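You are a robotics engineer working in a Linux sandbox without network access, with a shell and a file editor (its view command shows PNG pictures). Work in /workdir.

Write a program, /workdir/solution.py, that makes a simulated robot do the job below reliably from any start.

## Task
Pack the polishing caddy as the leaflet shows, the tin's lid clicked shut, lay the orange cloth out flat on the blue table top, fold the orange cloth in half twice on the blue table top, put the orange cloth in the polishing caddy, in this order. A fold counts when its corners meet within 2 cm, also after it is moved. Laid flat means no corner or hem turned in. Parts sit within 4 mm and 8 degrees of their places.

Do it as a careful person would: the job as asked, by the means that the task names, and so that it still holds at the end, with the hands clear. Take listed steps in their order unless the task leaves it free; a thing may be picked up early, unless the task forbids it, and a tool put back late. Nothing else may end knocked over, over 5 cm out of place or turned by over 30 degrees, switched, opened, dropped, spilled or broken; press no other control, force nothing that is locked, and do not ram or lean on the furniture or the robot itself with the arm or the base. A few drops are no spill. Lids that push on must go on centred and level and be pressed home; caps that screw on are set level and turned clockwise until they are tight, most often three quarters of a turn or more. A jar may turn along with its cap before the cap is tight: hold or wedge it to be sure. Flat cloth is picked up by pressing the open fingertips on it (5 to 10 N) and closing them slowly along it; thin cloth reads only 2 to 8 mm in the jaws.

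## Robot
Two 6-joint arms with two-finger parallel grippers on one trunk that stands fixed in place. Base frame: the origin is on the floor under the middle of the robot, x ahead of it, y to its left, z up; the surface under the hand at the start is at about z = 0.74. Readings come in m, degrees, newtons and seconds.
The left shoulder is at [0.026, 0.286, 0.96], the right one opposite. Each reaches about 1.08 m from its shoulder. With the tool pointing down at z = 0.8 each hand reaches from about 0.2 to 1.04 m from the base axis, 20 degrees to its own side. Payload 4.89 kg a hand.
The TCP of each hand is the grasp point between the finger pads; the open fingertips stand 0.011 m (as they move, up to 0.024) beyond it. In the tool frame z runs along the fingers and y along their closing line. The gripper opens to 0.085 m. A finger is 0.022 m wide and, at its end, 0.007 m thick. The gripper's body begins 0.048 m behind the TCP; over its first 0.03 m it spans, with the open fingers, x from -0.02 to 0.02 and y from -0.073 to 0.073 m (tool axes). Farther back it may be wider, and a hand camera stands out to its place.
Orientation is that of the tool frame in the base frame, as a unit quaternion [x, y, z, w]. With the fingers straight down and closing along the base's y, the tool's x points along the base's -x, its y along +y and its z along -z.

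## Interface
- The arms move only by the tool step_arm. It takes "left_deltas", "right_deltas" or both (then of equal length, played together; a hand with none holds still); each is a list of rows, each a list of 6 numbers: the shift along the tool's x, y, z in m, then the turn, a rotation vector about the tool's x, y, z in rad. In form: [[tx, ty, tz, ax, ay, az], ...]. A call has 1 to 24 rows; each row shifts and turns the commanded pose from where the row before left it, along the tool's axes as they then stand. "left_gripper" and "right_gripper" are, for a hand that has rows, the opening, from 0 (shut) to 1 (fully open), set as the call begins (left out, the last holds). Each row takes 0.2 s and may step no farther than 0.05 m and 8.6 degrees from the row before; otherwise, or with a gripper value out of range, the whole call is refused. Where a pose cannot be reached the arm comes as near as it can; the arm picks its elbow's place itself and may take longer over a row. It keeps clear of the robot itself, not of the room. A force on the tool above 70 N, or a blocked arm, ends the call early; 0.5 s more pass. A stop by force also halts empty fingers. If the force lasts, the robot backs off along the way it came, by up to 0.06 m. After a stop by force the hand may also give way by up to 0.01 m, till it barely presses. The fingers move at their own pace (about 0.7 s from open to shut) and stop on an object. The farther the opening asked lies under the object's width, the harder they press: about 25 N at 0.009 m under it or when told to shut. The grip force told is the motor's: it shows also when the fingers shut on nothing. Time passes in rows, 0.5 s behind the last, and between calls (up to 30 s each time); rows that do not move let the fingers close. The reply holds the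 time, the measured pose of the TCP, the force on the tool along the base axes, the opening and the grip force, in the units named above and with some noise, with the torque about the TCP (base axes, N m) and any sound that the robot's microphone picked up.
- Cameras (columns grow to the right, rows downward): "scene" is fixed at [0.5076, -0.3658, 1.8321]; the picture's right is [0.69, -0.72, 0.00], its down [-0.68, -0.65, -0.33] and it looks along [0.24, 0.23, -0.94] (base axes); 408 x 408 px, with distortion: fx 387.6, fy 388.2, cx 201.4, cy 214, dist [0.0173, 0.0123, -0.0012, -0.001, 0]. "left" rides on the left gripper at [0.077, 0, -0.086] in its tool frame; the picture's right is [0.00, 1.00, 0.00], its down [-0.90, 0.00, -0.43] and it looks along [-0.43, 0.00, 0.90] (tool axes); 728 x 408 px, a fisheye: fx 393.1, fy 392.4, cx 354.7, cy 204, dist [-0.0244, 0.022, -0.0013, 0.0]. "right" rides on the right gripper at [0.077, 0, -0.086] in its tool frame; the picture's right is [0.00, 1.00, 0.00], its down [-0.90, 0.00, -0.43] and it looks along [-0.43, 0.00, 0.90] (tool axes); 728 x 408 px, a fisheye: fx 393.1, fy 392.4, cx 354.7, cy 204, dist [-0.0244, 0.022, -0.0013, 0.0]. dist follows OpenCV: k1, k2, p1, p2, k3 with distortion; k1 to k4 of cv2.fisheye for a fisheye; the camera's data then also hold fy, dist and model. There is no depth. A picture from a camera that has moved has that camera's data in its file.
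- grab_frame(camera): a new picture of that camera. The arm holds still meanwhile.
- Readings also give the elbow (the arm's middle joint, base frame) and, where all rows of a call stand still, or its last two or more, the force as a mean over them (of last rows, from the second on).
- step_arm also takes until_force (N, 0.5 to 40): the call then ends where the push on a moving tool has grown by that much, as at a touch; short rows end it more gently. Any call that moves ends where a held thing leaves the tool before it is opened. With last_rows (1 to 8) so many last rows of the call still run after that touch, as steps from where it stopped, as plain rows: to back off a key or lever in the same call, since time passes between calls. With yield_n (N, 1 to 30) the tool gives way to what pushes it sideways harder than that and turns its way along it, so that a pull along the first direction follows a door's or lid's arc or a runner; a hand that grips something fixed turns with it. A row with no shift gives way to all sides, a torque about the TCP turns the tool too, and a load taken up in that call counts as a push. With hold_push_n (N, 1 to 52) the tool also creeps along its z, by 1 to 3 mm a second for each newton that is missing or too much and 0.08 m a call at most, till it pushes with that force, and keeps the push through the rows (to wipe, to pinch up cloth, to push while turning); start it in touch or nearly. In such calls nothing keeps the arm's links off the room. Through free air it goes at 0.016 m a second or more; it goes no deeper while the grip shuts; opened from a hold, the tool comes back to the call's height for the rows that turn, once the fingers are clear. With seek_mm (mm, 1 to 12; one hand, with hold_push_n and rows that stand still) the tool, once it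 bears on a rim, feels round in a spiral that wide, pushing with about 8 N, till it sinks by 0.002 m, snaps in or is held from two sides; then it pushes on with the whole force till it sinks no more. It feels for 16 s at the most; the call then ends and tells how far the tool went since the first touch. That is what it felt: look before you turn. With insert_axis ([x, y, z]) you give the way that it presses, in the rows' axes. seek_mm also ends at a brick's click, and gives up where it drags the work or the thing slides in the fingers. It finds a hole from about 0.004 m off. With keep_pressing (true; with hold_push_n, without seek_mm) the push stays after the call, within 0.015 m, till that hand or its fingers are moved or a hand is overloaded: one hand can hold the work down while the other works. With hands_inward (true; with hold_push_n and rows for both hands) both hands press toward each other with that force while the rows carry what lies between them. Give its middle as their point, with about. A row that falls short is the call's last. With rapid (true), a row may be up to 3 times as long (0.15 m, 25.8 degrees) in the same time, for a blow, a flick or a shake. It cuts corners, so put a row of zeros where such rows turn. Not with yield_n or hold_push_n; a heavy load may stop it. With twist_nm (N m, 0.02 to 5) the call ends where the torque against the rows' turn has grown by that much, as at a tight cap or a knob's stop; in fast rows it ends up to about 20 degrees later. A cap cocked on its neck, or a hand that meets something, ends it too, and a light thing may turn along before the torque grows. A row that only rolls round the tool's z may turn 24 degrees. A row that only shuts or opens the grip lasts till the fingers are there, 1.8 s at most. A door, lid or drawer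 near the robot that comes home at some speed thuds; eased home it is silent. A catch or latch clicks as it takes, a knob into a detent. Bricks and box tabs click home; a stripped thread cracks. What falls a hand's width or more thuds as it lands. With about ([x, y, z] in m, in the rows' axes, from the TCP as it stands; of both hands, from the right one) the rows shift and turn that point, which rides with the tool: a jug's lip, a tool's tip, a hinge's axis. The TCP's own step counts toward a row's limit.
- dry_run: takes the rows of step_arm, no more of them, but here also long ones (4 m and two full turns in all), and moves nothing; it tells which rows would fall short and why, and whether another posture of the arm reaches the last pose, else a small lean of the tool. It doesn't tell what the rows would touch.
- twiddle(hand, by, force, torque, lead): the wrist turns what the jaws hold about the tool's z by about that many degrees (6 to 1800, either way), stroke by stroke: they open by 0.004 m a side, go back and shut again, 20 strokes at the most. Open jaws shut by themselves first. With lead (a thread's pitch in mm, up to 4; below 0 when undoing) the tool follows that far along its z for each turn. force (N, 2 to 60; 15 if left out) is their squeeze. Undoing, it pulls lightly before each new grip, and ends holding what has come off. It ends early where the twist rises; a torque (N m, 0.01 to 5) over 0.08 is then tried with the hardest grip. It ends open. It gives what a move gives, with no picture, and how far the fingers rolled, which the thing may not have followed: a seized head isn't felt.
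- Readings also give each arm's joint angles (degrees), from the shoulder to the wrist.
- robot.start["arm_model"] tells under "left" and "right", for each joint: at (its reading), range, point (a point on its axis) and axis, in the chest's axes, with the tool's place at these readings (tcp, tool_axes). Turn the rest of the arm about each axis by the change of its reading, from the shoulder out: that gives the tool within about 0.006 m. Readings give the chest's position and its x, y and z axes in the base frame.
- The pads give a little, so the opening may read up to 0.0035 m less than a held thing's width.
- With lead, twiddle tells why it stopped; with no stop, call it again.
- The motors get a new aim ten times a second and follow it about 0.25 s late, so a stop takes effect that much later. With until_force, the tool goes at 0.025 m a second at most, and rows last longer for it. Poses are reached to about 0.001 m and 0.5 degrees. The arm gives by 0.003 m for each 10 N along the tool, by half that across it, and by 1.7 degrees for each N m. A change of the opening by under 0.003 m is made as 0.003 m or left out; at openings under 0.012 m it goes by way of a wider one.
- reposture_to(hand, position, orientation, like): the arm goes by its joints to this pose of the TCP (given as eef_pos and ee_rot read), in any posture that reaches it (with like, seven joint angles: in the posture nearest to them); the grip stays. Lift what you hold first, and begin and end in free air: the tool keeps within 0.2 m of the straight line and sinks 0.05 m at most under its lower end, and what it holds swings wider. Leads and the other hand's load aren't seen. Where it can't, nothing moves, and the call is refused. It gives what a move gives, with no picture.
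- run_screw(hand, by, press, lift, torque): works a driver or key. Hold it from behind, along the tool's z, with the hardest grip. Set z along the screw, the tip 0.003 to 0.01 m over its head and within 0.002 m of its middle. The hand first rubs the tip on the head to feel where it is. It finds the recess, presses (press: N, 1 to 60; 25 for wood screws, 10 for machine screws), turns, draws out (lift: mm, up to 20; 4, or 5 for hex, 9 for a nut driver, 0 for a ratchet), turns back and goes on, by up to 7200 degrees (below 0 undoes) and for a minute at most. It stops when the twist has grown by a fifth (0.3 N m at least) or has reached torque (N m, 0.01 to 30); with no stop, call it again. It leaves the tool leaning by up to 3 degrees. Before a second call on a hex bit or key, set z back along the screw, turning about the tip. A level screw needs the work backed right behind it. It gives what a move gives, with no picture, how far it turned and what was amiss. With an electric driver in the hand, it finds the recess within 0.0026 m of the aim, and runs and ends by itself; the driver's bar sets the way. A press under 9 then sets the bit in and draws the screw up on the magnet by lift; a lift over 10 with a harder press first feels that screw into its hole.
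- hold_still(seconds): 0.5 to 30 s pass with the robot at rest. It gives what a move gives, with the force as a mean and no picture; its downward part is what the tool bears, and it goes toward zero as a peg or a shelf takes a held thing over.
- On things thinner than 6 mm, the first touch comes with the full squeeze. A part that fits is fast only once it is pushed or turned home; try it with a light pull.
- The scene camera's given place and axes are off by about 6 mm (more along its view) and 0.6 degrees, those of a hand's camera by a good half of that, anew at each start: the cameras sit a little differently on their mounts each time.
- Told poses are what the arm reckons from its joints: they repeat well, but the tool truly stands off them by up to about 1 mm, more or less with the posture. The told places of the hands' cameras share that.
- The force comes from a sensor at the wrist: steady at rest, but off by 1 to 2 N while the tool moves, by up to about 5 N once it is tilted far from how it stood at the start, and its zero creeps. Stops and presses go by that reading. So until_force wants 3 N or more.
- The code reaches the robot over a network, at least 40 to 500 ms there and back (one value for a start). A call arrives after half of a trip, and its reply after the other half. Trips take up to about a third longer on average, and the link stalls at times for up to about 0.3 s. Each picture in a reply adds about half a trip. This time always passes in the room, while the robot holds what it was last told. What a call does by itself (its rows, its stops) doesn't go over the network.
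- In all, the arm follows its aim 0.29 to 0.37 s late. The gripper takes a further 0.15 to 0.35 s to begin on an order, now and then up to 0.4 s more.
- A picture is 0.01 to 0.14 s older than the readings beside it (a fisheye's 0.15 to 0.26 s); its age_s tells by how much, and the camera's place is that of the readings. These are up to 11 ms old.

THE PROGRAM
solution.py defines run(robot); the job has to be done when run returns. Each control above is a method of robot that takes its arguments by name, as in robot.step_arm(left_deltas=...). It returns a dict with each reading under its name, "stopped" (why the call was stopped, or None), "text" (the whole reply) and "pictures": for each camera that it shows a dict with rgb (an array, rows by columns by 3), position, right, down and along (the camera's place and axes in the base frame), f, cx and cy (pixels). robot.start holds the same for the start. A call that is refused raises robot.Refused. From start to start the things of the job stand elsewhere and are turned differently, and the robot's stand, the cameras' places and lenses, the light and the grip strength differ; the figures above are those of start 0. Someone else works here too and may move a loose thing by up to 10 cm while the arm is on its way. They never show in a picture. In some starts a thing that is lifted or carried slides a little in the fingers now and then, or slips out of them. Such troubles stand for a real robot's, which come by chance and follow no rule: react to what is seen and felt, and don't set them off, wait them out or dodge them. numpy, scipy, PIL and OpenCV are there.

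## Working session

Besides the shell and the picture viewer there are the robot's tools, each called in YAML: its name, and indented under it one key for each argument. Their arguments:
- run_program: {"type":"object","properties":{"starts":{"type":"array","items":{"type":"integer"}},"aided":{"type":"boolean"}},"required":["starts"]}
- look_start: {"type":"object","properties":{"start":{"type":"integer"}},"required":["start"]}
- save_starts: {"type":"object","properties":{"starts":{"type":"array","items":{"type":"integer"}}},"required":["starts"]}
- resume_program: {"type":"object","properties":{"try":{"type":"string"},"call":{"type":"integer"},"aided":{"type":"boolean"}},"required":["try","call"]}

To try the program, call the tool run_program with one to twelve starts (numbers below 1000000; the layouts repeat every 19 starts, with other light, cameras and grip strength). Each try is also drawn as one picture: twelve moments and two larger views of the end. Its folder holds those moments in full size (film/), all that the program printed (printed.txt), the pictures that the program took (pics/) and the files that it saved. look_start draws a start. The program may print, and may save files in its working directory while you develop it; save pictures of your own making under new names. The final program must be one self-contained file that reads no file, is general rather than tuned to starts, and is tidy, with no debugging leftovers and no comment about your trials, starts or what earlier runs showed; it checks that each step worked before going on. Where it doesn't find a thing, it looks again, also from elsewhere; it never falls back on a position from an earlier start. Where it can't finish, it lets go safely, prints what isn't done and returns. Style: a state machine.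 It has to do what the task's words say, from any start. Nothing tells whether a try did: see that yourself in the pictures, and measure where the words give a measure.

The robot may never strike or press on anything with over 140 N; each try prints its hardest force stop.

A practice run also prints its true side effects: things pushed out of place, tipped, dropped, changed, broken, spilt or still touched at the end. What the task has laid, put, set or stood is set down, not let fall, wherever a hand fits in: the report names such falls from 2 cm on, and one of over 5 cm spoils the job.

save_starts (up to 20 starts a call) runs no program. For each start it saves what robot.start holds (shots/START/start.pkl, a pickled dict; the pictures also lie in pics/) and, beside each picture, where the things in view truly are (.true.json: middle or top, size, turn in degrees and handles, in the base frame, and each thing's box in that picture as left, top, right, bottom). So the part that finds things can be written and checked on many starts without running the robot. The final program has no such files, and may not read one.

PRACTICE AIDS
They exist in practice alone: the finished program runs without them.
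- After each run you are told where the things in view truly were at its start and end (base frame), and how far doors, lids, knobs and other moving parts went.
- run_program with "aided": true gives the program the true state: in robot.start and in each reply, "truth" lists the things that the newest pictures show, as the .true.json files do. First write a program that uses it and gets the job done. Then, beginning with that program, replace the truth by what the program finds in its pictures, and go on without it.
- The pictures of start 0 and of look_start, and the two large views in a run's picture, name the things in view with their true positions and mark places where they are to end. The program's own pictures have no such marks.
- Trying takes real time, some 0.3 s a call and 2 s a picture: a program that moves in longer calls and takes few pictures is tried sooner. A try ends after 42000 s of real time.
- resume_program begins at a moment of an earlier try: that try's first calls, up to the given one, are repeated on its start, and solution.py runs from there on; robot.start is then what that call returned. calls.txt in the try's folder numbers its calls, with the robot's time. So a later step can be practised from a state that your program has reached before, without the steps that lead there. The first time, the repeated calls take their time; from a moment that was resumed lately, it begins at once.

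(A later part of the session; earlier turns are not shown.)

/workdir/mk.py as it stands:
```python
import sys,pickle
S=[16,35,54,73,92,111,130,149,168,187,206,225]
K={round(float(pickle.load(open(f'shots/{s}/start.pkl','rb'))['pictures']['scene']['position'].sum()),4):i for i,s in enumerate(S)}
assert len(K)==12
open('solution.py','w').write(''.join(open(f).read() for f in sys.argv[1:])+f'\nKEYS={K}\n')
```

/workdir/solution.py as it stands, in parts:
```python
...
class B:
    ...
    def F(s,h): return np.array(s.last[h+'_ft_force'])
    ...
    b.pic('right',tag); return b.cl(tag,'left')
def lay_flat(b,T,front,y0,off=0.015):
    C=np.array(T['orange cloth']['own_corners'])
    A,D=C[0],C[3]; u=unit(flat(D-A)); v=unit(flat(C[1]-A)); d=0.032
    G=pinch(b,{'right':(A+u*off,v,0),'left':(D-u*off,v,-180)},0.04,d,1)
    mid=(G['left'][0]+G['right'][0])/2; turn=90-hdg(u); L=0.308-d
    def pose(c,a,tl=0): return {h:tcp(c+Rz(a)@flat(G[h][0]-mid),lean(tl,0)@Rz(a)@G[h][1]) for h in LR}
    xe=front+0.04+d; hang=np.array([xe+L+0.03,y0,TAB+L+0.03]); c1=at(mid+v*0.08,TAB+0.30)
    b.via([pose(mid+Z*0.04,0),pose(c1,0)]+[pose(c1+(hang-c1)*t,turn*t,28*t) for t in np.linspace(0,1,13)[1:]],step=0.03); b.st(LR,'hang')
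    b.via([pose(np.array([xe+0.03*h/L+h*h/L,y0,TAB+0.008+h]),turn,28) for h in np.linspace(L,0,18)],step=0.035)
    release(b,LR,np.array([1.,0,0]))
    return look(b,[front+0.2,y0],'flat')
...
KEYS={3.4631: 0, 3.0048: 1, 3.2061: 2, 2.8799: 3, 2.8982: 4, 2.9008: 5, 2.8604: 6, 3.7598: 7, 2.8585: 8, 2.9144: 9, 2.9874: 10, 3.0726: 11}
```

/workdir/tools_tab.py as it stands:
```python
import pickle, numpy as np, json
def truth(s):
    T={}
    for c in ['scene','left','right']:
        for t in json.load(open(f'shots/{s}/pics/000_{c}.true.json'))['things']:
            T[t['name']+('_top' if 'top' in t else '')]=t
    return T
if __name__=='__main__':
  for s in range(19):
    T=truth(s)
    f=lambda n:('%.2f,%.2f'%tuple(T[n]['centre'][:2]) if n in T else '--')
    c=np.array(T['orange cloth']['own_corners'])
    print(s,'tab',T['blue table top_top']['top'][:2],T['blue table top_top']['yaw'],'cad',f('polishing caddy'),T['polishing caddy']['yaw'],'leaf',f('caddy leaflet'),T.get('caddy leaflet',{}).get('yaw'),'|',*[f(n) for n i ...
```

View /workdir/tmp/m.png

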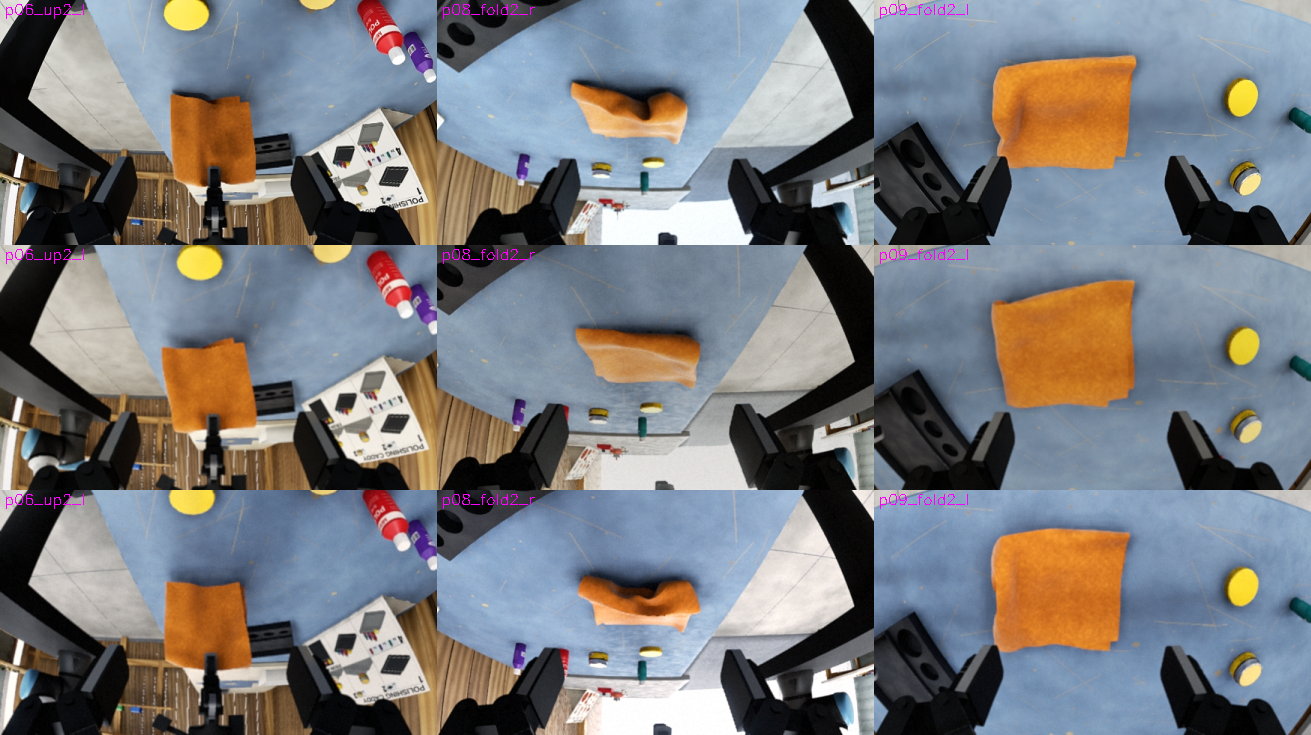

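```bash
cd /workdir; python3 - <<'E'
import pickle,numpy as np
from tools_tab import truth
d=pickle.load(open('runs/008_start16/p04_fold1_l.pkl','rb')); print(d['truth']['orange cloth'])
for s in range(19):
    T=truth(s); t=T['blue table top_top']['top']; c=T['polishing caddy']; l=T.get('caddy leaflet')
    f=lambda n:('%.2f,%.2f'%tuple(T[n]['centre'][:2]) if n in T else '--')
    A=np.array(T['orange cloth']['own_corners'])[0]
    print(s,'xf %.2f ty %.2f'%(t[0]-.39,t[1]),'cad',f('polishing caddy'),round(c['yaw']),'leaf',f('caddy leaflet'),l and round(l['yaw']),'A %.2f,%.2f'%tuple(A[:2]),'|',*[f(n) for n in ['wax tin','wax tin lid','polish bottle','tire shine bottle','glass cleaner bottle']])
st=pickle.load(open('shots/0/start.pkl','rb')); print(st['arm_model']); print(st['text'][-900:])
E
```

```text
{'name': 'orange cloth', 'centre': [0.625, 0.014, 0.742], 'corners': [[0.542, 0.174, 0.752], [0.55, -0.142, 0.754], [0.702, -0.147, 0.745], [0.7, 0.173, 0.742]], 'top_z': 0.756, 'own_corners': [[0.697, -0.146, 0.741], [0.702, -0.147, 0.745], [0.7, 0.173, 0.742], [0.694, 0.169, 0.741]], 'lies_open': 0.52}
0 xf 0.52 ty -0.12 cad 0.77,-0.42 73 leaf -- None A 0.59,0.03 | 0.72,0.20 0.94,0.09 0.59,0.16 0.86,0.30 0.69,0.09
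1 xf 0.47 ty -0.07 cad 0.70,-0.38 5 leaf 1.00,-0.39 -108 A 0.47,0.07 | 0.53,0.29 0.71,0.24 0.54,0.15 0.72,0.39 0.89,0.33
2 xf 0.32 ty 0.03 cad 0.62,-0.32 49 leaf 0.97,-0.16 -91 A 0.39,0.18 | 0.49,0.24 0.38,0.31 0.78,0.23 0.77,0.18 0.61,0.45
3 xf 0.37 ty -0.07 cad 0.59,-0.41 -18 leaf 0.90,-0.34 -86 A 0.44,0.08 | 0.59,0.24 0.75,0.34 0.66,0.15 0.72,0.16 0.58,0.36
4 xf 0.32 ty 0.08 cad 0.63,-0.28 142 leaf -- None A 0.34,0.25 | 0.53,0.32 0.74,0.36 0.57,0.54 0.74,0.13 0.51,0.42
5 xf 0.37 ty -0.07 cad 0.56,-0.45 170 leaf 0.86,-0.39 -82 A 0.38,0.10 | 0.75,0.34 0.42,0.16 0.59,0.21 0.58,0.38 0.61,0.32
6 xf 0.32 ty 0.03 cad 0.65,-0.30 157 leaf 0.95,-0.16 -83 A 0.39,0.18 | 0.66,0.49 0.59,0.38 0.44,0.24 0.42,0.47 0.45,0.31
7 xf 0.52 ty -0.02 cad 0.82,-0.27 93 leaf -- None A 0.59,0.13 | 0.69,0.35 1.02,0.19 0.65,0.23 0.58,0.27 0.82,0.34
8 xf 0.52 ty -0.02 cad 0.80,-0.26 1 leaf -- None A 0.59,0.13 | 0.66,0.20 0.60,0.42 0.77,0.22 0.55,0.16 0.55,0.28
9 xf 0.37 ty -0.07 cad 0.60,-0.45 -173 leaf -- None A 0.47,0.13 | 0.56,0.21 0.57,0.41 0.87,0.26 0.70,0.20 0.75,0.26
10 xf 0.47 ty -0.12 cad 0.77,-0.53 123 leaf -- None A 0.54,0.03 | 0.73,0.11 0.58,0.25 0.92,0.06 0.80,0.31 0.85,0.13
11 xf 0.52 ty 0.08 cad 0.81,-0.27 99 leaf -- None A 0.59,0.23 | 0.94,0.28 0.95,0.42 0.79,0.34 0.78,0.42 0.59,0.30
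12 xf 0.42 ty 0.03 cad 0.69,-0.30 -76 leaf 0.98,-0.13 -89 A 0.49,0.18 | 0.71,0.41 0.53,0.32 0.70,0.30 0.62,0.32 0.58,0.41
13 xf 0.47 ty -0.02 cad 0.76,-0.33 -9 leaf -- None A 0.54,0.16 | 0.59,0.24 0.77,0.25 0.52,0.32 0.58,0.32 0.83,0.39
14 xf 0.47 ty -0.12 cad 0.64,-0.52 -17 leaf -- None A 0.50,0.05 | 0.93,0.15 0.62,0.15 0.83,0.17 0.81,0.30 0.50,0.13
15 xf 0.42 ty 0.03 cad 0.71,-0.30 -33 leaf -- None A 0.54,0.21 | 0.68,0.37 0.75,0.49 0.56,0.32 0.59,0.26 0.60,0.38
16 xf 0.47 ty -0.02 cad 0.79,-0.35 21 leaf -- None A 0.52,0.13 | 0.74,0.29 0.59,0.23 0.84,0.26 0.96,0.23 0.62,0.37
17 xf 0.42 ty -0.07 cad 0.70,-0.49 166 leaf -- None A 0.52,0.07 | 0.48,0.13 0.89,0.21 0.67,0.17 0.61,0.21 0.53,0.36
18 xf 0.42 ty -0.07 cad 0.67,-0.40 -25 leaf -- None A 0.49,0.08 | 0.70,0.39 0.64,0.30 0.71,0.21 0.93,0.17 0.86,0.14
{'left': {'at': [14.1, 13.97, 0.0, 93.43, 107.5, 89.93, 14.2], 'range': [[-170.0, 170.0], [-95.0, 112.0], [0.0, 0.0], [2.0, 164.0], [-66.0, 273.0], [-170.0, 170.0], [-175.0, 175.0]], 'point': [[0.06, 0.42, 0.0], [0.0264, 0.2862, 0.0], [0.0264, 0.2862, 0.0], [0.1578, 0.3882, 0.4124], [0.5206, 0.2971, 0.2952], [0.4897, 0.1739, 0.2952], [0.5868, 0.1494, 0.1954]], 'axis': [[0.0, 0.0, -1.0], [0.2435, 0.9699, 0.0], [0.0, 0.0, 0.0], [0.2435, 0.9699, 0.0], [-0.2435, -0.9699, 0.0], [0.9699, -0.2435, 0.0018], [-0.0014, 0.0016, 1.0]], 'slides': [False, False, False, False, False, False, False], 'tcp': [0.587, 0.1492, 0.0533], 'tool_axes': [[-1.0, -0.0018, -0.0014], [-0.0018, 1.0, -0.0016], [0.0014, -0.0016, -1.0]]}, 'right': {'at': [-5.49, 10.43, 0.0, 101.13, 111.55, 90.01, -5.5], 'range': [[-170.0, 170.0], [-95.0, 112.0], [0.0, 0.0], [2.0, 164.0], [-66.0, 273.0], [-170.0, 170.0], [-175.0, 175.0]], 'point': [[0.06, -0.42, 0.0], [0.0732, -0.2826, 0.0], [0.0732, -0.2826, 0.0], [0.1373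, -0.4204, 0.418], [0.5002, -0.4553, 0.2739], [0.5123, -0.3289, 0.2739], [0.6119, -0.3385, 0.1739]], 'axis': [[0.0, 0.0, 1.0], [0.0957, 0.9954, 0.0], [0.0, 0.0, 0.0], [0.0957, 0.9954, 0.0], [-0.0957, -0.9954, 0.0], [-0.9954, 0.0957, 0.0002], [-0.0002, -0.0002, -1.0]], 'slides': [False, False, False, False, False, False, False], 'tcp': [0.6118, -0.3385, 0.0318], 'tool_axes': [[-1.0, -0.0002, 0.0002], [-0.0002, 1.0, -0.0002], [-0.0002, -0.0002, -1.0]]}}
clock: 0.0
left_eef_pos: [0.5869, 0.1495, 1.0133]
left_ee_rot: [-0.001, 1.0, -0.001, 0.001]
left_ft_force: [0.0, 0.0, 0.0]
left_ft_torque: [0.0, 0.0, 0.0]
left_width: 0.0852
left_finger_force: 0.1
left_joint angles: [14.1, 14.0, 0.0, 93.4, 107.5, 89.9, 14.2]
left_elbow: [0.1581, 0.3881, 1.3721]
right_eef_pos: [0.6119, -0.3383, 0.9921]
right_ee_rot: [0.0, 1.0, 0.0, 0.0]
right_ft_force: [0.0, 0.0, 0.0]
right_ft_torque: [0.0, 0.0, 0.0]
right_width: 0.0852
right_finger_force: 0.1
right_joint angles: [-5.5, 10.4, 0.0, 101.1, 111.5, 90.0, -5.5]
right_elbow: [0.137, -0.42, 1.3781]
chest position: [0.0002, -0.0001, 0.96]
chest axes: [[1.0, 0.0004, 0.0], [-0.0004, 1.0, 0.0], [0.0, 0.0, 1.0]]
```

```bash
cd /workdir
cat > dev/lib2.py <<'E'
import numpy as np, pickle, time, traceback
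from scipy.spatial.transform import Rotation
_f=open('log.txt','w')
def log(*a):
    print(*[np.round(x,4).tolist() if isinstance(x,np.ndarray) else (round(float(x),4) if isinstance(x,float) else x) for x in a],file=_f,flush=True)
X, Y, Z = np.eye(3)
DOWN = np.diag([-1.0, 1.0, -1.0])
TAB=0.74
HANDS = ("left", "right")
FULL = 0.085
def unit(v): return np.asarray(v, float) / np.linalg.norm(v)
def at(v, z): return np.array([v[0], v[1], z], float)
def flat(v): return at(v, 0.0)
def heading(v): return np.degrees(np.arctan2(v[1], v[0]))
def toward(a): return np.array([np.cos(np.radians(a)), np.sin(np.radians(a)), 0.0])
def wrap(a, period=360.0): return (a + period / 2) % period - period / 2
def turn(a): return Rotation.from_euler("z", a, degrees=True).as_matrix()
def tip_reach(width):
    s = width / 0.114 - 0.094
    return 0.0245 - 0.057 * (0.9956 - np.sqrt(1 - s * s))
def axes(pose):
    lean = Rotation.from_rotvec(np.radians([pose[5], -pose[4], 0.0])).as_matrix()
    return lean @ turn(pose[3]) @ DOWN
def pose_at(point, yaw=0.0, lean=(0.0, 0.0), back=0.0):
    pose = np.array([*point, yaw, lean[0], lean[1]], float)
    pose[:3] -= axes(pose)[:, 2] * back
    return pose
def shifted(pose, by): return np.r_[pose[:3] + by, pose[3:]]
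class Short(Exception): pass
class Arms:
    def __init__(s, robot):
        s.robot = robot; s.last = robot.start; s.n=0
        s.aim = {}
        for h in HANDS: s.aim[h] = s.measured(h)
        s.adrift = set()
    def measured(s, h):
        R = Rotation.from_quat(s.last[h + "_ee_rot"]).as_matrix()
        z = R[:, 2]; side = np.hypot(z[0], z[1])
        lean = z[:2] * np.degrees(np.arctan2(side, -z[2])) / max(side, 1e-9)
        pose = pose_at(s.last[h + "_eef_pos"], 0.0, lean)
        yaw = heading((Rotation.from_rotvec(np.radians([-pose[5], pose[4], 0.0])).as_matrix() @ R @ DOWN)[:, 0])
        near = s.aim[h][3] if h in s.aim else 0.0
        pose[3] = near + wrap(yaw - near)
        return pose
    def force(s, h): return np.array(s.last[h + "_ft_force"])
    def width(s, h): return s.last[h + "_width"]
    def path(s, waypoints, step=0.045, angle=8.0):
        now = {h: s.aim[h] for h in waypoints[0]}; path = {h: [] for h in now}
        for goal in waypoints:
            n = 1
            for h in now:
                d = goal[h] - now[h]
                n = max(n, np.linalg.norm(d[:3]) / step, np.linalg.norm(d[3:]) * 1.04 / angle)
            n = int(np.ceil(n - 1e-6))
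            for h in now: path[h] += [now[h] + (goal[h] - now[h]) * k / n for k in range(1, n + 1)]
            now = goal
        return path
    def rows(s, h, poses):
        rows = []
        for a, b in zip([s.aim[h]] + poses, poses):
            R = axes(a)
            rows.append([*map(float, R.T @ (b - a)[:3]), *map(float, Rotation.from_matrix(R.T @ axes(b)).as_rotvec())])
        return rows
    def move(s, *waypoints, step=0.045, angle=8.0, grip=None, **options):
        path = s.path(waypoints, step, angle)
        for i in range(0, len(next(iter(path.values()))), 24):
            part = {h: p[i:i + 24] for h, p in path.items()}
            args = {h + "_deltas": s.rows(h, p) for h, p in part.items()}
            if grip is not None: args.update({h + "_gripper": float(np.clip(grip / FULL, 0, 1)) for h in part})
            s.last = s.robot.step_arm(**args, **options)
            short = "out of reach" in s.last["text"]
            for h, p in part.items():
                s.aim[h] = p[-1]; seen = s.measured(h); push = s.force(h)
                if short or s.last["stopped"]:
                    s.aim[h] = shifted(seen, -push * 0.0003 * (np.linalg.norm(push) > 3)); s.adrift.add(h)
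                elif "hold_push_n" in options:
                    z = axes(seen)[:, 2]
                    s.aim[h] = shifted(p[-1], z * ((seen - p[-1])[:3] @ z - 0.0003 * push @ z)); s.adrift.add(h)
                elif h in s.adrift and np.linalg.norm(push) < 3:
                    log('sync',h,(seen-s.aim[h]))
                    s.aim[h] = seen; s.adrift.discard(h)
            if short: log('SHORT',s.notes()); raise Short()
            if s.last["stopped"]: log('STOP',s.last['stopped'][:110]); return False
        return True
    def stay(s, hands, rows=1, **options): return s.move(*[{h: s.aim[h] for h in hands}] * rows, **options)
    def nudge(s, hands, by, **options): return s.move({h: shifted(s.aim[h], by) for h in hands}, **options)
    def notes(s): return [l[:200] for l in s.last['text'].split('\n') if not l.startswith(('left_','right_','clock','chest')) and 'joints allow' not in l]
    def st(s,hs,tag=''):
        L=s.last
        for h in hs: log(tag,'t',L['clock'],h[0],L[h+'_eef_pos'],'F',L[h+'_ft_force'],'w',L[h+'_width'],'gf',L[h+'_finger_force'],'err',np.round(s.measured(h)-s.aim[h],4),*s.notes())
    def pic(s,cam,tag=''):
        r=s.robot.grab_frame(camera=cam)
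        from PIL import Image
        Image.fromarray(r['pictures'][cam]['rgb']).save(f'p{s.n:02d}_{tag}_{cam[0]}.png')
        d=dict(r['pictures'][cam]); d['truth']=things(r); d['reading']={k:v for k,v in s.last.items() if k not in('pictures','truth','text')}
        pickle.dump(d,open(f'p{s.n:02d}_{tag}_{cam[0]}.pkl','wb')); s.n+=1
        return r
    def cl(s,tag='',cam=None):
        r=s.pic(cam,tag) if cam else s.last
        c=things(r).get('orange cloth')
        if not c: return None,None
        C=np.array(c['own_corners'])
        log(tag,'own',c['own_corners'],'open',c['lies_open'],'top',c['top_z'],'out',[p[:2] for p in c['corners']],'gap',int(1000*max(np.linalg.norm(a-b) for a in C for b in C)))
        return C,np.array(c['corners'])
def things(r):
    return {x['name']+('_top' if 'top' in x else ''):x for x in (r.get('truth') or [])}
def watch(target,az,dist=0.22,el=35):
    pose=pose_at([0,0,0],az,toward(az)[:2]*(90-el-25.5))
    al=toward(az)*np.cos(np.radians(el))-Z*np.sin(np.radians(el))
    pose[:3]=np.array(target)-al*dist-axes(pose)@[0.077,0,-0.086]
    return pose
E
cat > dev/cl5.py <<'E'
TIP=0.0245
def yaw_for(cd,near): return near+wrap(heading(cd)-90-near,180)
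def pinch(b,sites,w,d,layers,force=6,floor=TAB,sweep=0.0,rise=0.002):
    """sites: h->(edge point, inward normal, yaw hint)"""
    hs=list(sites); roll=np.degrees(layers*0.001/(w+0.007)); P={}
    for h,(p,n,near) in sites.items():
        P[h]=pose_at(at(p+n*(d-w/2),floor+0.001+layers*0.0005),yaw_for(n,near),n[:2]*roll,tip_reach(w))
    b.move({h:shifted(p,Z*0.07) for h,p in P.items()},{h:shifted(p,Z*0.02) for h,p in P.items()},{h:shifted(p,Z*0.004) for h,p in P.items()},grip=w)
    b.stay(hs,4,hold_push_n=force); b.st(hs,'press')
    if sweep:
        k=5; prev=w
        for g in np.linspace(w,0,k+1)[1:]:
            b.move({h:shifted(b.aim[h],sites[h][1]*sweep*(prev-g)/2+Z*(tip_reach(g)-tip_reach(prev))) for h in hs},grip=g); prev=g
    else:
        b.nudge(hs,Z*(tip_reach(0)-tip_reach(w))/2,grip=0)
    b.stay(hs,2); b.st(hs,'shut')
    G={}
    for h in hs:
        m=b.measured(h); G[h]=(at(m[:3]+axes(m)[:,2]*TIP,floor+0.002),yaw_for(sites[h][1],sites[h][2]))
    b.nudge(hs,Z*0.03,step=0.015)
    return G
def holder(G):
    mid=np.mean([g[0] for g in G.values()],0)
    return mid,lambda c,a=0,lean=(0,0):{h:pose_at(c+turn(a)@flat(p-mid),yaw+a,lean,TIP) for h,(p,yaw) in G.items()}
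def release(b,hs,back,w=0.03,away=0.03):
    Yd={h:axes(b.aim[h])[:,1]*np.sign(axes(b.aim[h])[:,1]@back) for h in hs}
    b.move(*[{h:shifted(b.aim[h],Yd[h]*w/2*min(1,(k+1)/3)) for h in hs} for k in range(5)],grip=w)
    b.move({h:shifted(b.aim[h],-back*away+Z*0.02) for h in hs},{h:shifted(b.aim[h],-back*(away+0.01)+Z*0.08) for h in hs},step=0.015)
def look(b,c,tag,az=90):
    b.move({'left':pose_at([c[0]-0.02,c[1]+0.03,0.93]),'right':watch([c[0],c[1],0.75],az,0.34,25)},grip=0.085)
    b.pic('right',tag); return b.cl(tag,'left')
def lay_flat(b,T,x0,y0,off=0.015):
    C=np.array(T['orange cloth']['own_corners'])
    A,D=C[0],C[3]; u=unit(flat(D-A)); v=unit(flat(C[1]-A)); d=0.032
    G=pinch(b,{'right':(A+u*off,v,0),'left':(D-u*off,v,-180)},0.04,d,0.5)
    mid,hold=holder(G); a=90-heading(u); L=0.308-d
    xe=x0+d; hang=np.array([xe+L+0.03,y0,TAB+L+0.03]); c1=at(mid+v*0.08,TAB+0.30)
    b.move(hold(c1),*[hold(c1+(hang-c1)*t,a*t,(28*t,0)) for t in np.linspace(0,1,13)[1:]],step=0.03); b.st(HANDS,'hang')
    b.move(*[hold(np.array([xe+0.03*h/L+h*h/L,y0,TAB+0.008+h]),a,(28,0)) for h in np.linspace(L,0,18)],step=0.035)
    release(b,HANDS,X)
    return b.cl('flat')
def lay(b,G,end,m,L,tilt0,tilt1,a=0,drag=0.04,h0=0.012,hmin=0):
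    mid,hold=holder(G)
    b.move(hold(end+m*(L+drag+0.02)+Z*(L+0.035),a,m[:2]*tilt0),step=0.025)
    b.stay(list(G),2)
    b.move(hold(end+m*(L+drag)+Z*(L+0.004),a,m[:2]*tilt0),*[hold(end+m*(drag*(h/L)**3+h*h/L)+Z*(h0+h*(1-h0/L)),a,m[:2]*(tilt1+(tilt0-tilt1)*(h-hmin)/(L-hmin))) for h in np.linspace(L,hmin,14)[1:]],step=0.025)
def gaps(tag,C): log(tag,*[np.round((C[i]-C[j])*1000).astype(int).tolist() for i,j in((3,0),(2,1),(1,0),(2,3))])
def fold1(b,C,x0,y0,side):
    """spine along x; ends on the `side` (+1 left) of the strip"""
    e=unit(flat(C[1]+C[2]-C[0]-C[3])); n=np.cross(Z,e); w=0.05
    G=pinch(b,{'right':((C[0]+C[3])/2+e*0.015,n,0),'left':((C[1]+C[2])/2-e*0.015,n,-180)},w,w/2,0,force=7)
    mid,hold=holder(G); L=0.156-w/2
    b.move(hold(mid+Z*(L+0.035)),step=0.025); b.st(HANDS,'up1')
    lay(b,G,np.array([x0+0.157,y0+side*0.06,TAB]),-side*Y,L,0,30,a=-heading(e))
    release(b,HANDS,-side*Y)
    C,O=b.cl('fold1'); gaps('gap1',C)
    return C,O
E
cat > dev/e6.py <<'E'
def iron(b,pts,secs=2):
    hs=list(pts)
    b.move({h:pose_at(at(p,TAB+0.06),b.aim[h][3],back=TIP) for h,p in pts.items()},grip=0.0)
    b.move({h:pose_at(at(p,TAB+0.008),b.aim[h][3],back=TIP) for h,p in pts.items()},step=0.02)
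def fold2(b,C,O,x0,y0,mode,force,d,w):
    O=O[np.argsort(O[:,0])]; N=O[:2][np.argsort(O[:2,1])]; F=O[2:][np.argsort(O[2:,1])]
    e=unit(flat(F.sum(0)-N.sum(0))); s=unit(flat(N[1]-N[0])); n=np.cross(s,Z); Ls=np.linalg.norm(flat(F.mean(0)-N.mean(0)))
    b.move({'right':pose_at([N[0][0]+0.03,N[0][1]-0.08,0.90],90),'left':pose_at([N[1][0]+0.03,N[1][1]+0.10,0.90],-90)})
    if mode=='spine':
        M=(N+F)/2+e*0.005
        G=pinch(b,{'right':(M[0]+s*0.018,e,90),'left':(M[1]-s*0.018,e,-90)},w,w/2,0,force=force); b.cl('shut2')
        mid,hold=holder(G); L=0.156-w/2
        b.move(hold(mid+Z*(L+0.035)),step=0.025); b.st(HANDS,'up2'); b.cl('up2')
        lay(b,G,np.array([x0+0.06,y0,TAB]),X,L,0,30,a=-heading(e),h0=0.015); release(b,HANDS,X)
        return -X
    G=pinch(b,{'right':(N[0]+s*0.015,n,90),'left':(N[1]-s*0.015,n,-90)},w,d,1.5,force=force); b.cl('shut2')
    mid,hold=holder(G); L=Ls-d
    if mode=='flip':
        end=at(F.mean(0)-e*(d-0.008),TAB+0.014)
        b.move(*[hold(mid+(end-mid)*t+Z*0.10*np.sin(np.pi*t**0.85),0,-e[:2]*20*np.clip(t*1.6-0.4,0,1)) for t in np.linspace(0,1,21)[2:]],step=0.03); b.st(HANDS,'over2')
        release(b,HANDS,-e); gaps('gapflip',b.cl('flip')[0])
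        b.move({h:pose_at(at(b.aim[h][:3]-e*0.07,TAB+0.06),b.aim[h][3],back=TIP) for h in HANDS},grip=0.0)
        b.nudge(HANDS,-Z*0.052,step=0.02); b.nudge(HANDS,e*0.055-Z*0.003,step=0.008); b.stay(HANDS,10,hold_push_n=12); b.cl('ironing'); b.nudge(HANDS,Z*0.07,step=0.02)
        return -X
    b.move(hold(mid+e*0.07+Z*0.30),step=0.035); b.st(HANDS,'up2'); b.cl('up2')
    xe=x0+0.05; a=-heading(e); hm=0.11
    lay(b,G,np.array([xe+L,y0,TAB]),-X,L,0,0,a=a,hmin=hm,h0=0.0); C,_=b.cl('half2'); b.pic('left','half2'); b.pic('right','half2')
    p0=np.array([xe+L-hm*hm/L,y0,TAB+hm]); low=C[[1,2]].mean(0); log('low',low,'planned',xe)
    end=np.array([low[0]+d-0.005,y0,TAB+0.012])
    b.move(*[hold(at(p0+(end-p0)*t,TAB+0.012+(hm-0.012)*min(1,np.sin(np.pi/2*min(1,(1-t)/0.6)))),a,(28*t,0)) for t in np.linspace(0,1,14)[1:]],step=0.025); b.st(HANDS,'over2'); b.cl('over2')
    release(b,HANDS,X)
    return X
def carry(b,C,O,sp,w,d,sweep,tilt1):
    O=O[np.argsort(-(O@sp))]; s=unit(flat(O[0]-O[1])); n=np.cross(s,Z); n*=-np.sign(n@sp)
    K=things(b.pic('scene','precarry')).get('polishing caddy'); ky=K['yaw']; c=at(K['centre'],0.744)+turn(ky)@[0,-0.034,0]
    ms=[toward(ky),toward(ky+180)]; m=max(ms,key=lambda v:v@(c-[0.06,-0.42,0]))
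    a=wrap(heading(m)-heading(n)); cand=[y for y in(90,-90) if -170<y+a<150]; 
    yaw=min(cand,key=lambda y:-toward(y+a)@toward(ky+90)); log('carry',ky,heading(m),a,yaw)
    b.move({'left':watch(at(O.mean(0),0.80),-90,0.50,25),'right':pose_at(at(O[:2].mean(0),0.92),yaw)})
    G=pinch(b,{'right':(O[:2].mean(0),n,yaw)},w,d,3,force=8,sweep=sweep); C,_=b.cl('shut3','left'); gaps('gapshut3',C)
    mid,hold=holder(G); L=float((C.mean(0)-mid)@n)+0.005
    b.move(hold(mid+n*0.03+Z*(L+0.05)),step=0.025); b.st(['right'],'up3'); b.cl('up3','left')
    end=c-m*(L/2-0.012); log('L',L)
    b.move(hold(at(mid,TAB+L+0.13)),hold(at(end+m*(L+0.06),TAB+L+0.13),a,m[:2]*10))
    lay(b,G,end,m,L,10,tilt1,a=a,h0=0.012); b.st(['right'],'over3'); b.cl('over3')
    release(b,['right'],m,away=0.0)
    b.move({'right':pose_at(at(c,0.93)-toward(b.aim['right'][3])*0.02,b.aim['right'][3])},grip=0.085)
    C,O=b.cl('end','right'); gaps('gap3',C); log('tray',[np.round(turn(-ky)@(o-c),3).tolist() for o in O])
VAR=[(s,('noflip',f,d,w),c) for s,f,d,w,c in((1,7,.032,.04,(.06,.04,1,15)),(-1,7,.032,.04,(.06,.04,0,15)),(1,10,.032,.04,(.05,.03,1,15)),(-1,10,.032,.04,(.05,.03,0,15)),(1,8,.04,.05,(.06,.04,1,0)),(-1,8,.04,.05,(.06,.04,0,0)),(1,8,.032,.04,(.07,.05,1,30)),(-1,8,.032,.04,(.06,.03,0,30)))]
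VAR+=[(1,('flip',8,.032,.04),(.06,.04,1,15)),(-1,('flip',8,.04,.05),(.06,.04,0,15)),(1,('spine',8,0,.05),(.06,.04,1,15)),(-1,('spine',8,0,.06),(.06,.04,0,15))]
def run(robot):
    try: go(robot)
    except Exception: log(traceback.format_exc()[-600:])
def go(robot):
    b=Arms(robot); k=KEYS[round(float(robot.start['pictures']['scene']['position'].sum()),4)]
    V=VAR[k]; log(k,V); T=things(robot.start); x0=T['blue table top_top']['top'][0]-0.39+0.04; y0=0.0
    C,O=lay_flat(b,T,x0,y0)
    if np.linalg.norm(C[1]-C[2])<0.27 or np.linalg.norm(C[0]-C[2])<0.39: return
    C,O=fold1(b,C,x0,y0,V[0])
    sp=fold2(b,C,O,x0,y0,*V[1])
    C,O=look(b,[x0+0.13,y0],'fold2'); gaps('gap2',C)
    if max(np.linalg.norm(a-c) for a in C for c in C)>0.06: return
    carry(b,C,O,sp,*V[2])
E
python3 mk.py dev/lib2.py dev/cl5.py dev/e6.py
cat > dev/fake.py <<'E'
"""Kinematic stand-in for catching plain Python errors before a real try."""
import sys,pickle,json,os,numpy as np
from scipy.spatial.transform import Rotation as R
sys.path.insert(0,'/workdir')
from tools_tab import truth
class Fake:
    class Refused(Exception): pass
    def __init__(s,n):
        os.chdir('/workdir'); s.start=pickle.load(open(f'shots/{n}/start.pkl','rb')); s.T=list(truth(n).values()); s.start['truth']=s.T; os.chdir('/workdir/tmp')
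        s.st=dict(s.start); s.t=0
    def step_arm(s,**k):
        s.st=dict(s.st); n=0
        for h in('left','right'):
            if h+'_deltas' not in k: continue
            p=np.array(s.st[h+'_eef_pos']); Q=R.from_quat(s.st[h+'_ee_rot']); rows=k[h+'_deltas']; n=len(rows); assert 1<=n<=24
            for r in rows:
                assert np.linalg.norm(r[:3])<=0.05 and np.degrees(np.linalg.norm(r[3:]))<=8.6,r
                p=p+Q.apply(r[:3]); Q=Q*R.from_rotvec(r[3:])
            s.st[h+'_eef_pos']=p.round(4); s.st[h+'_ee_rot']=Q.as_quat()
        s.t+=n*0.2+0.8; s.st['clock']=round(s.t,1); s.st['stopped']=None; s.st['text']=''
        return s.st
    def grab_frame(s,camera): return {'pictures':s.start['pictures'],'truth':s.T,'text':'','stopped':None}
    def hold_still(s,seconds): return s.st
E
cat > tmp/t.py <<'E'
import sys; sys.path.insert(0,'/workdir/dev')
from fake import *
for mode in (0,8,10):
    f=Fake(16); g={}; exec(open('/workdir/solution.py').read(),g)
    b=g['Arms'](f); T=g['things'](f.start); V=g['VAR'][mode]
    g['lay_flat'](b,T,0.51,0)
    C=np.array([[0.516,-0.142,0.741],[0.824,-0.148,0.744],[0.822,0.169,0.741],[0.507,0.152,0.741]])
    g['fold1'](b,C,0.51,0,1)
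    O=np.array([[0.51,-0.075,0.74],[0.82,-0.075,0.74],[0.82,0.075,0.74],[0.51,0.075,0.74]])
    sp=g['fold2'](b,C,O,0.51,0,*V[1]); g['look'](b,[0.6,0],'x')
    O[1:3,0]=0.67; C=np.tile(O[0] if sp[0]>0 else O[1],(4,1))
    f.T[[t['name'] for t in f.T].index('orange cloth')]['own_corners']=C.tolist()
    g['carry'](b,C,O,sp,*V[2]); print(f.t)
E
python3 tmp/t.py; grep -E '^(carry|L|low)' tmp/log.txt
```

```text
116.40000000000003
115.00000000000003
110.40000000000002
carry 21.0 21.0 21.0 90
L 0.1247
```

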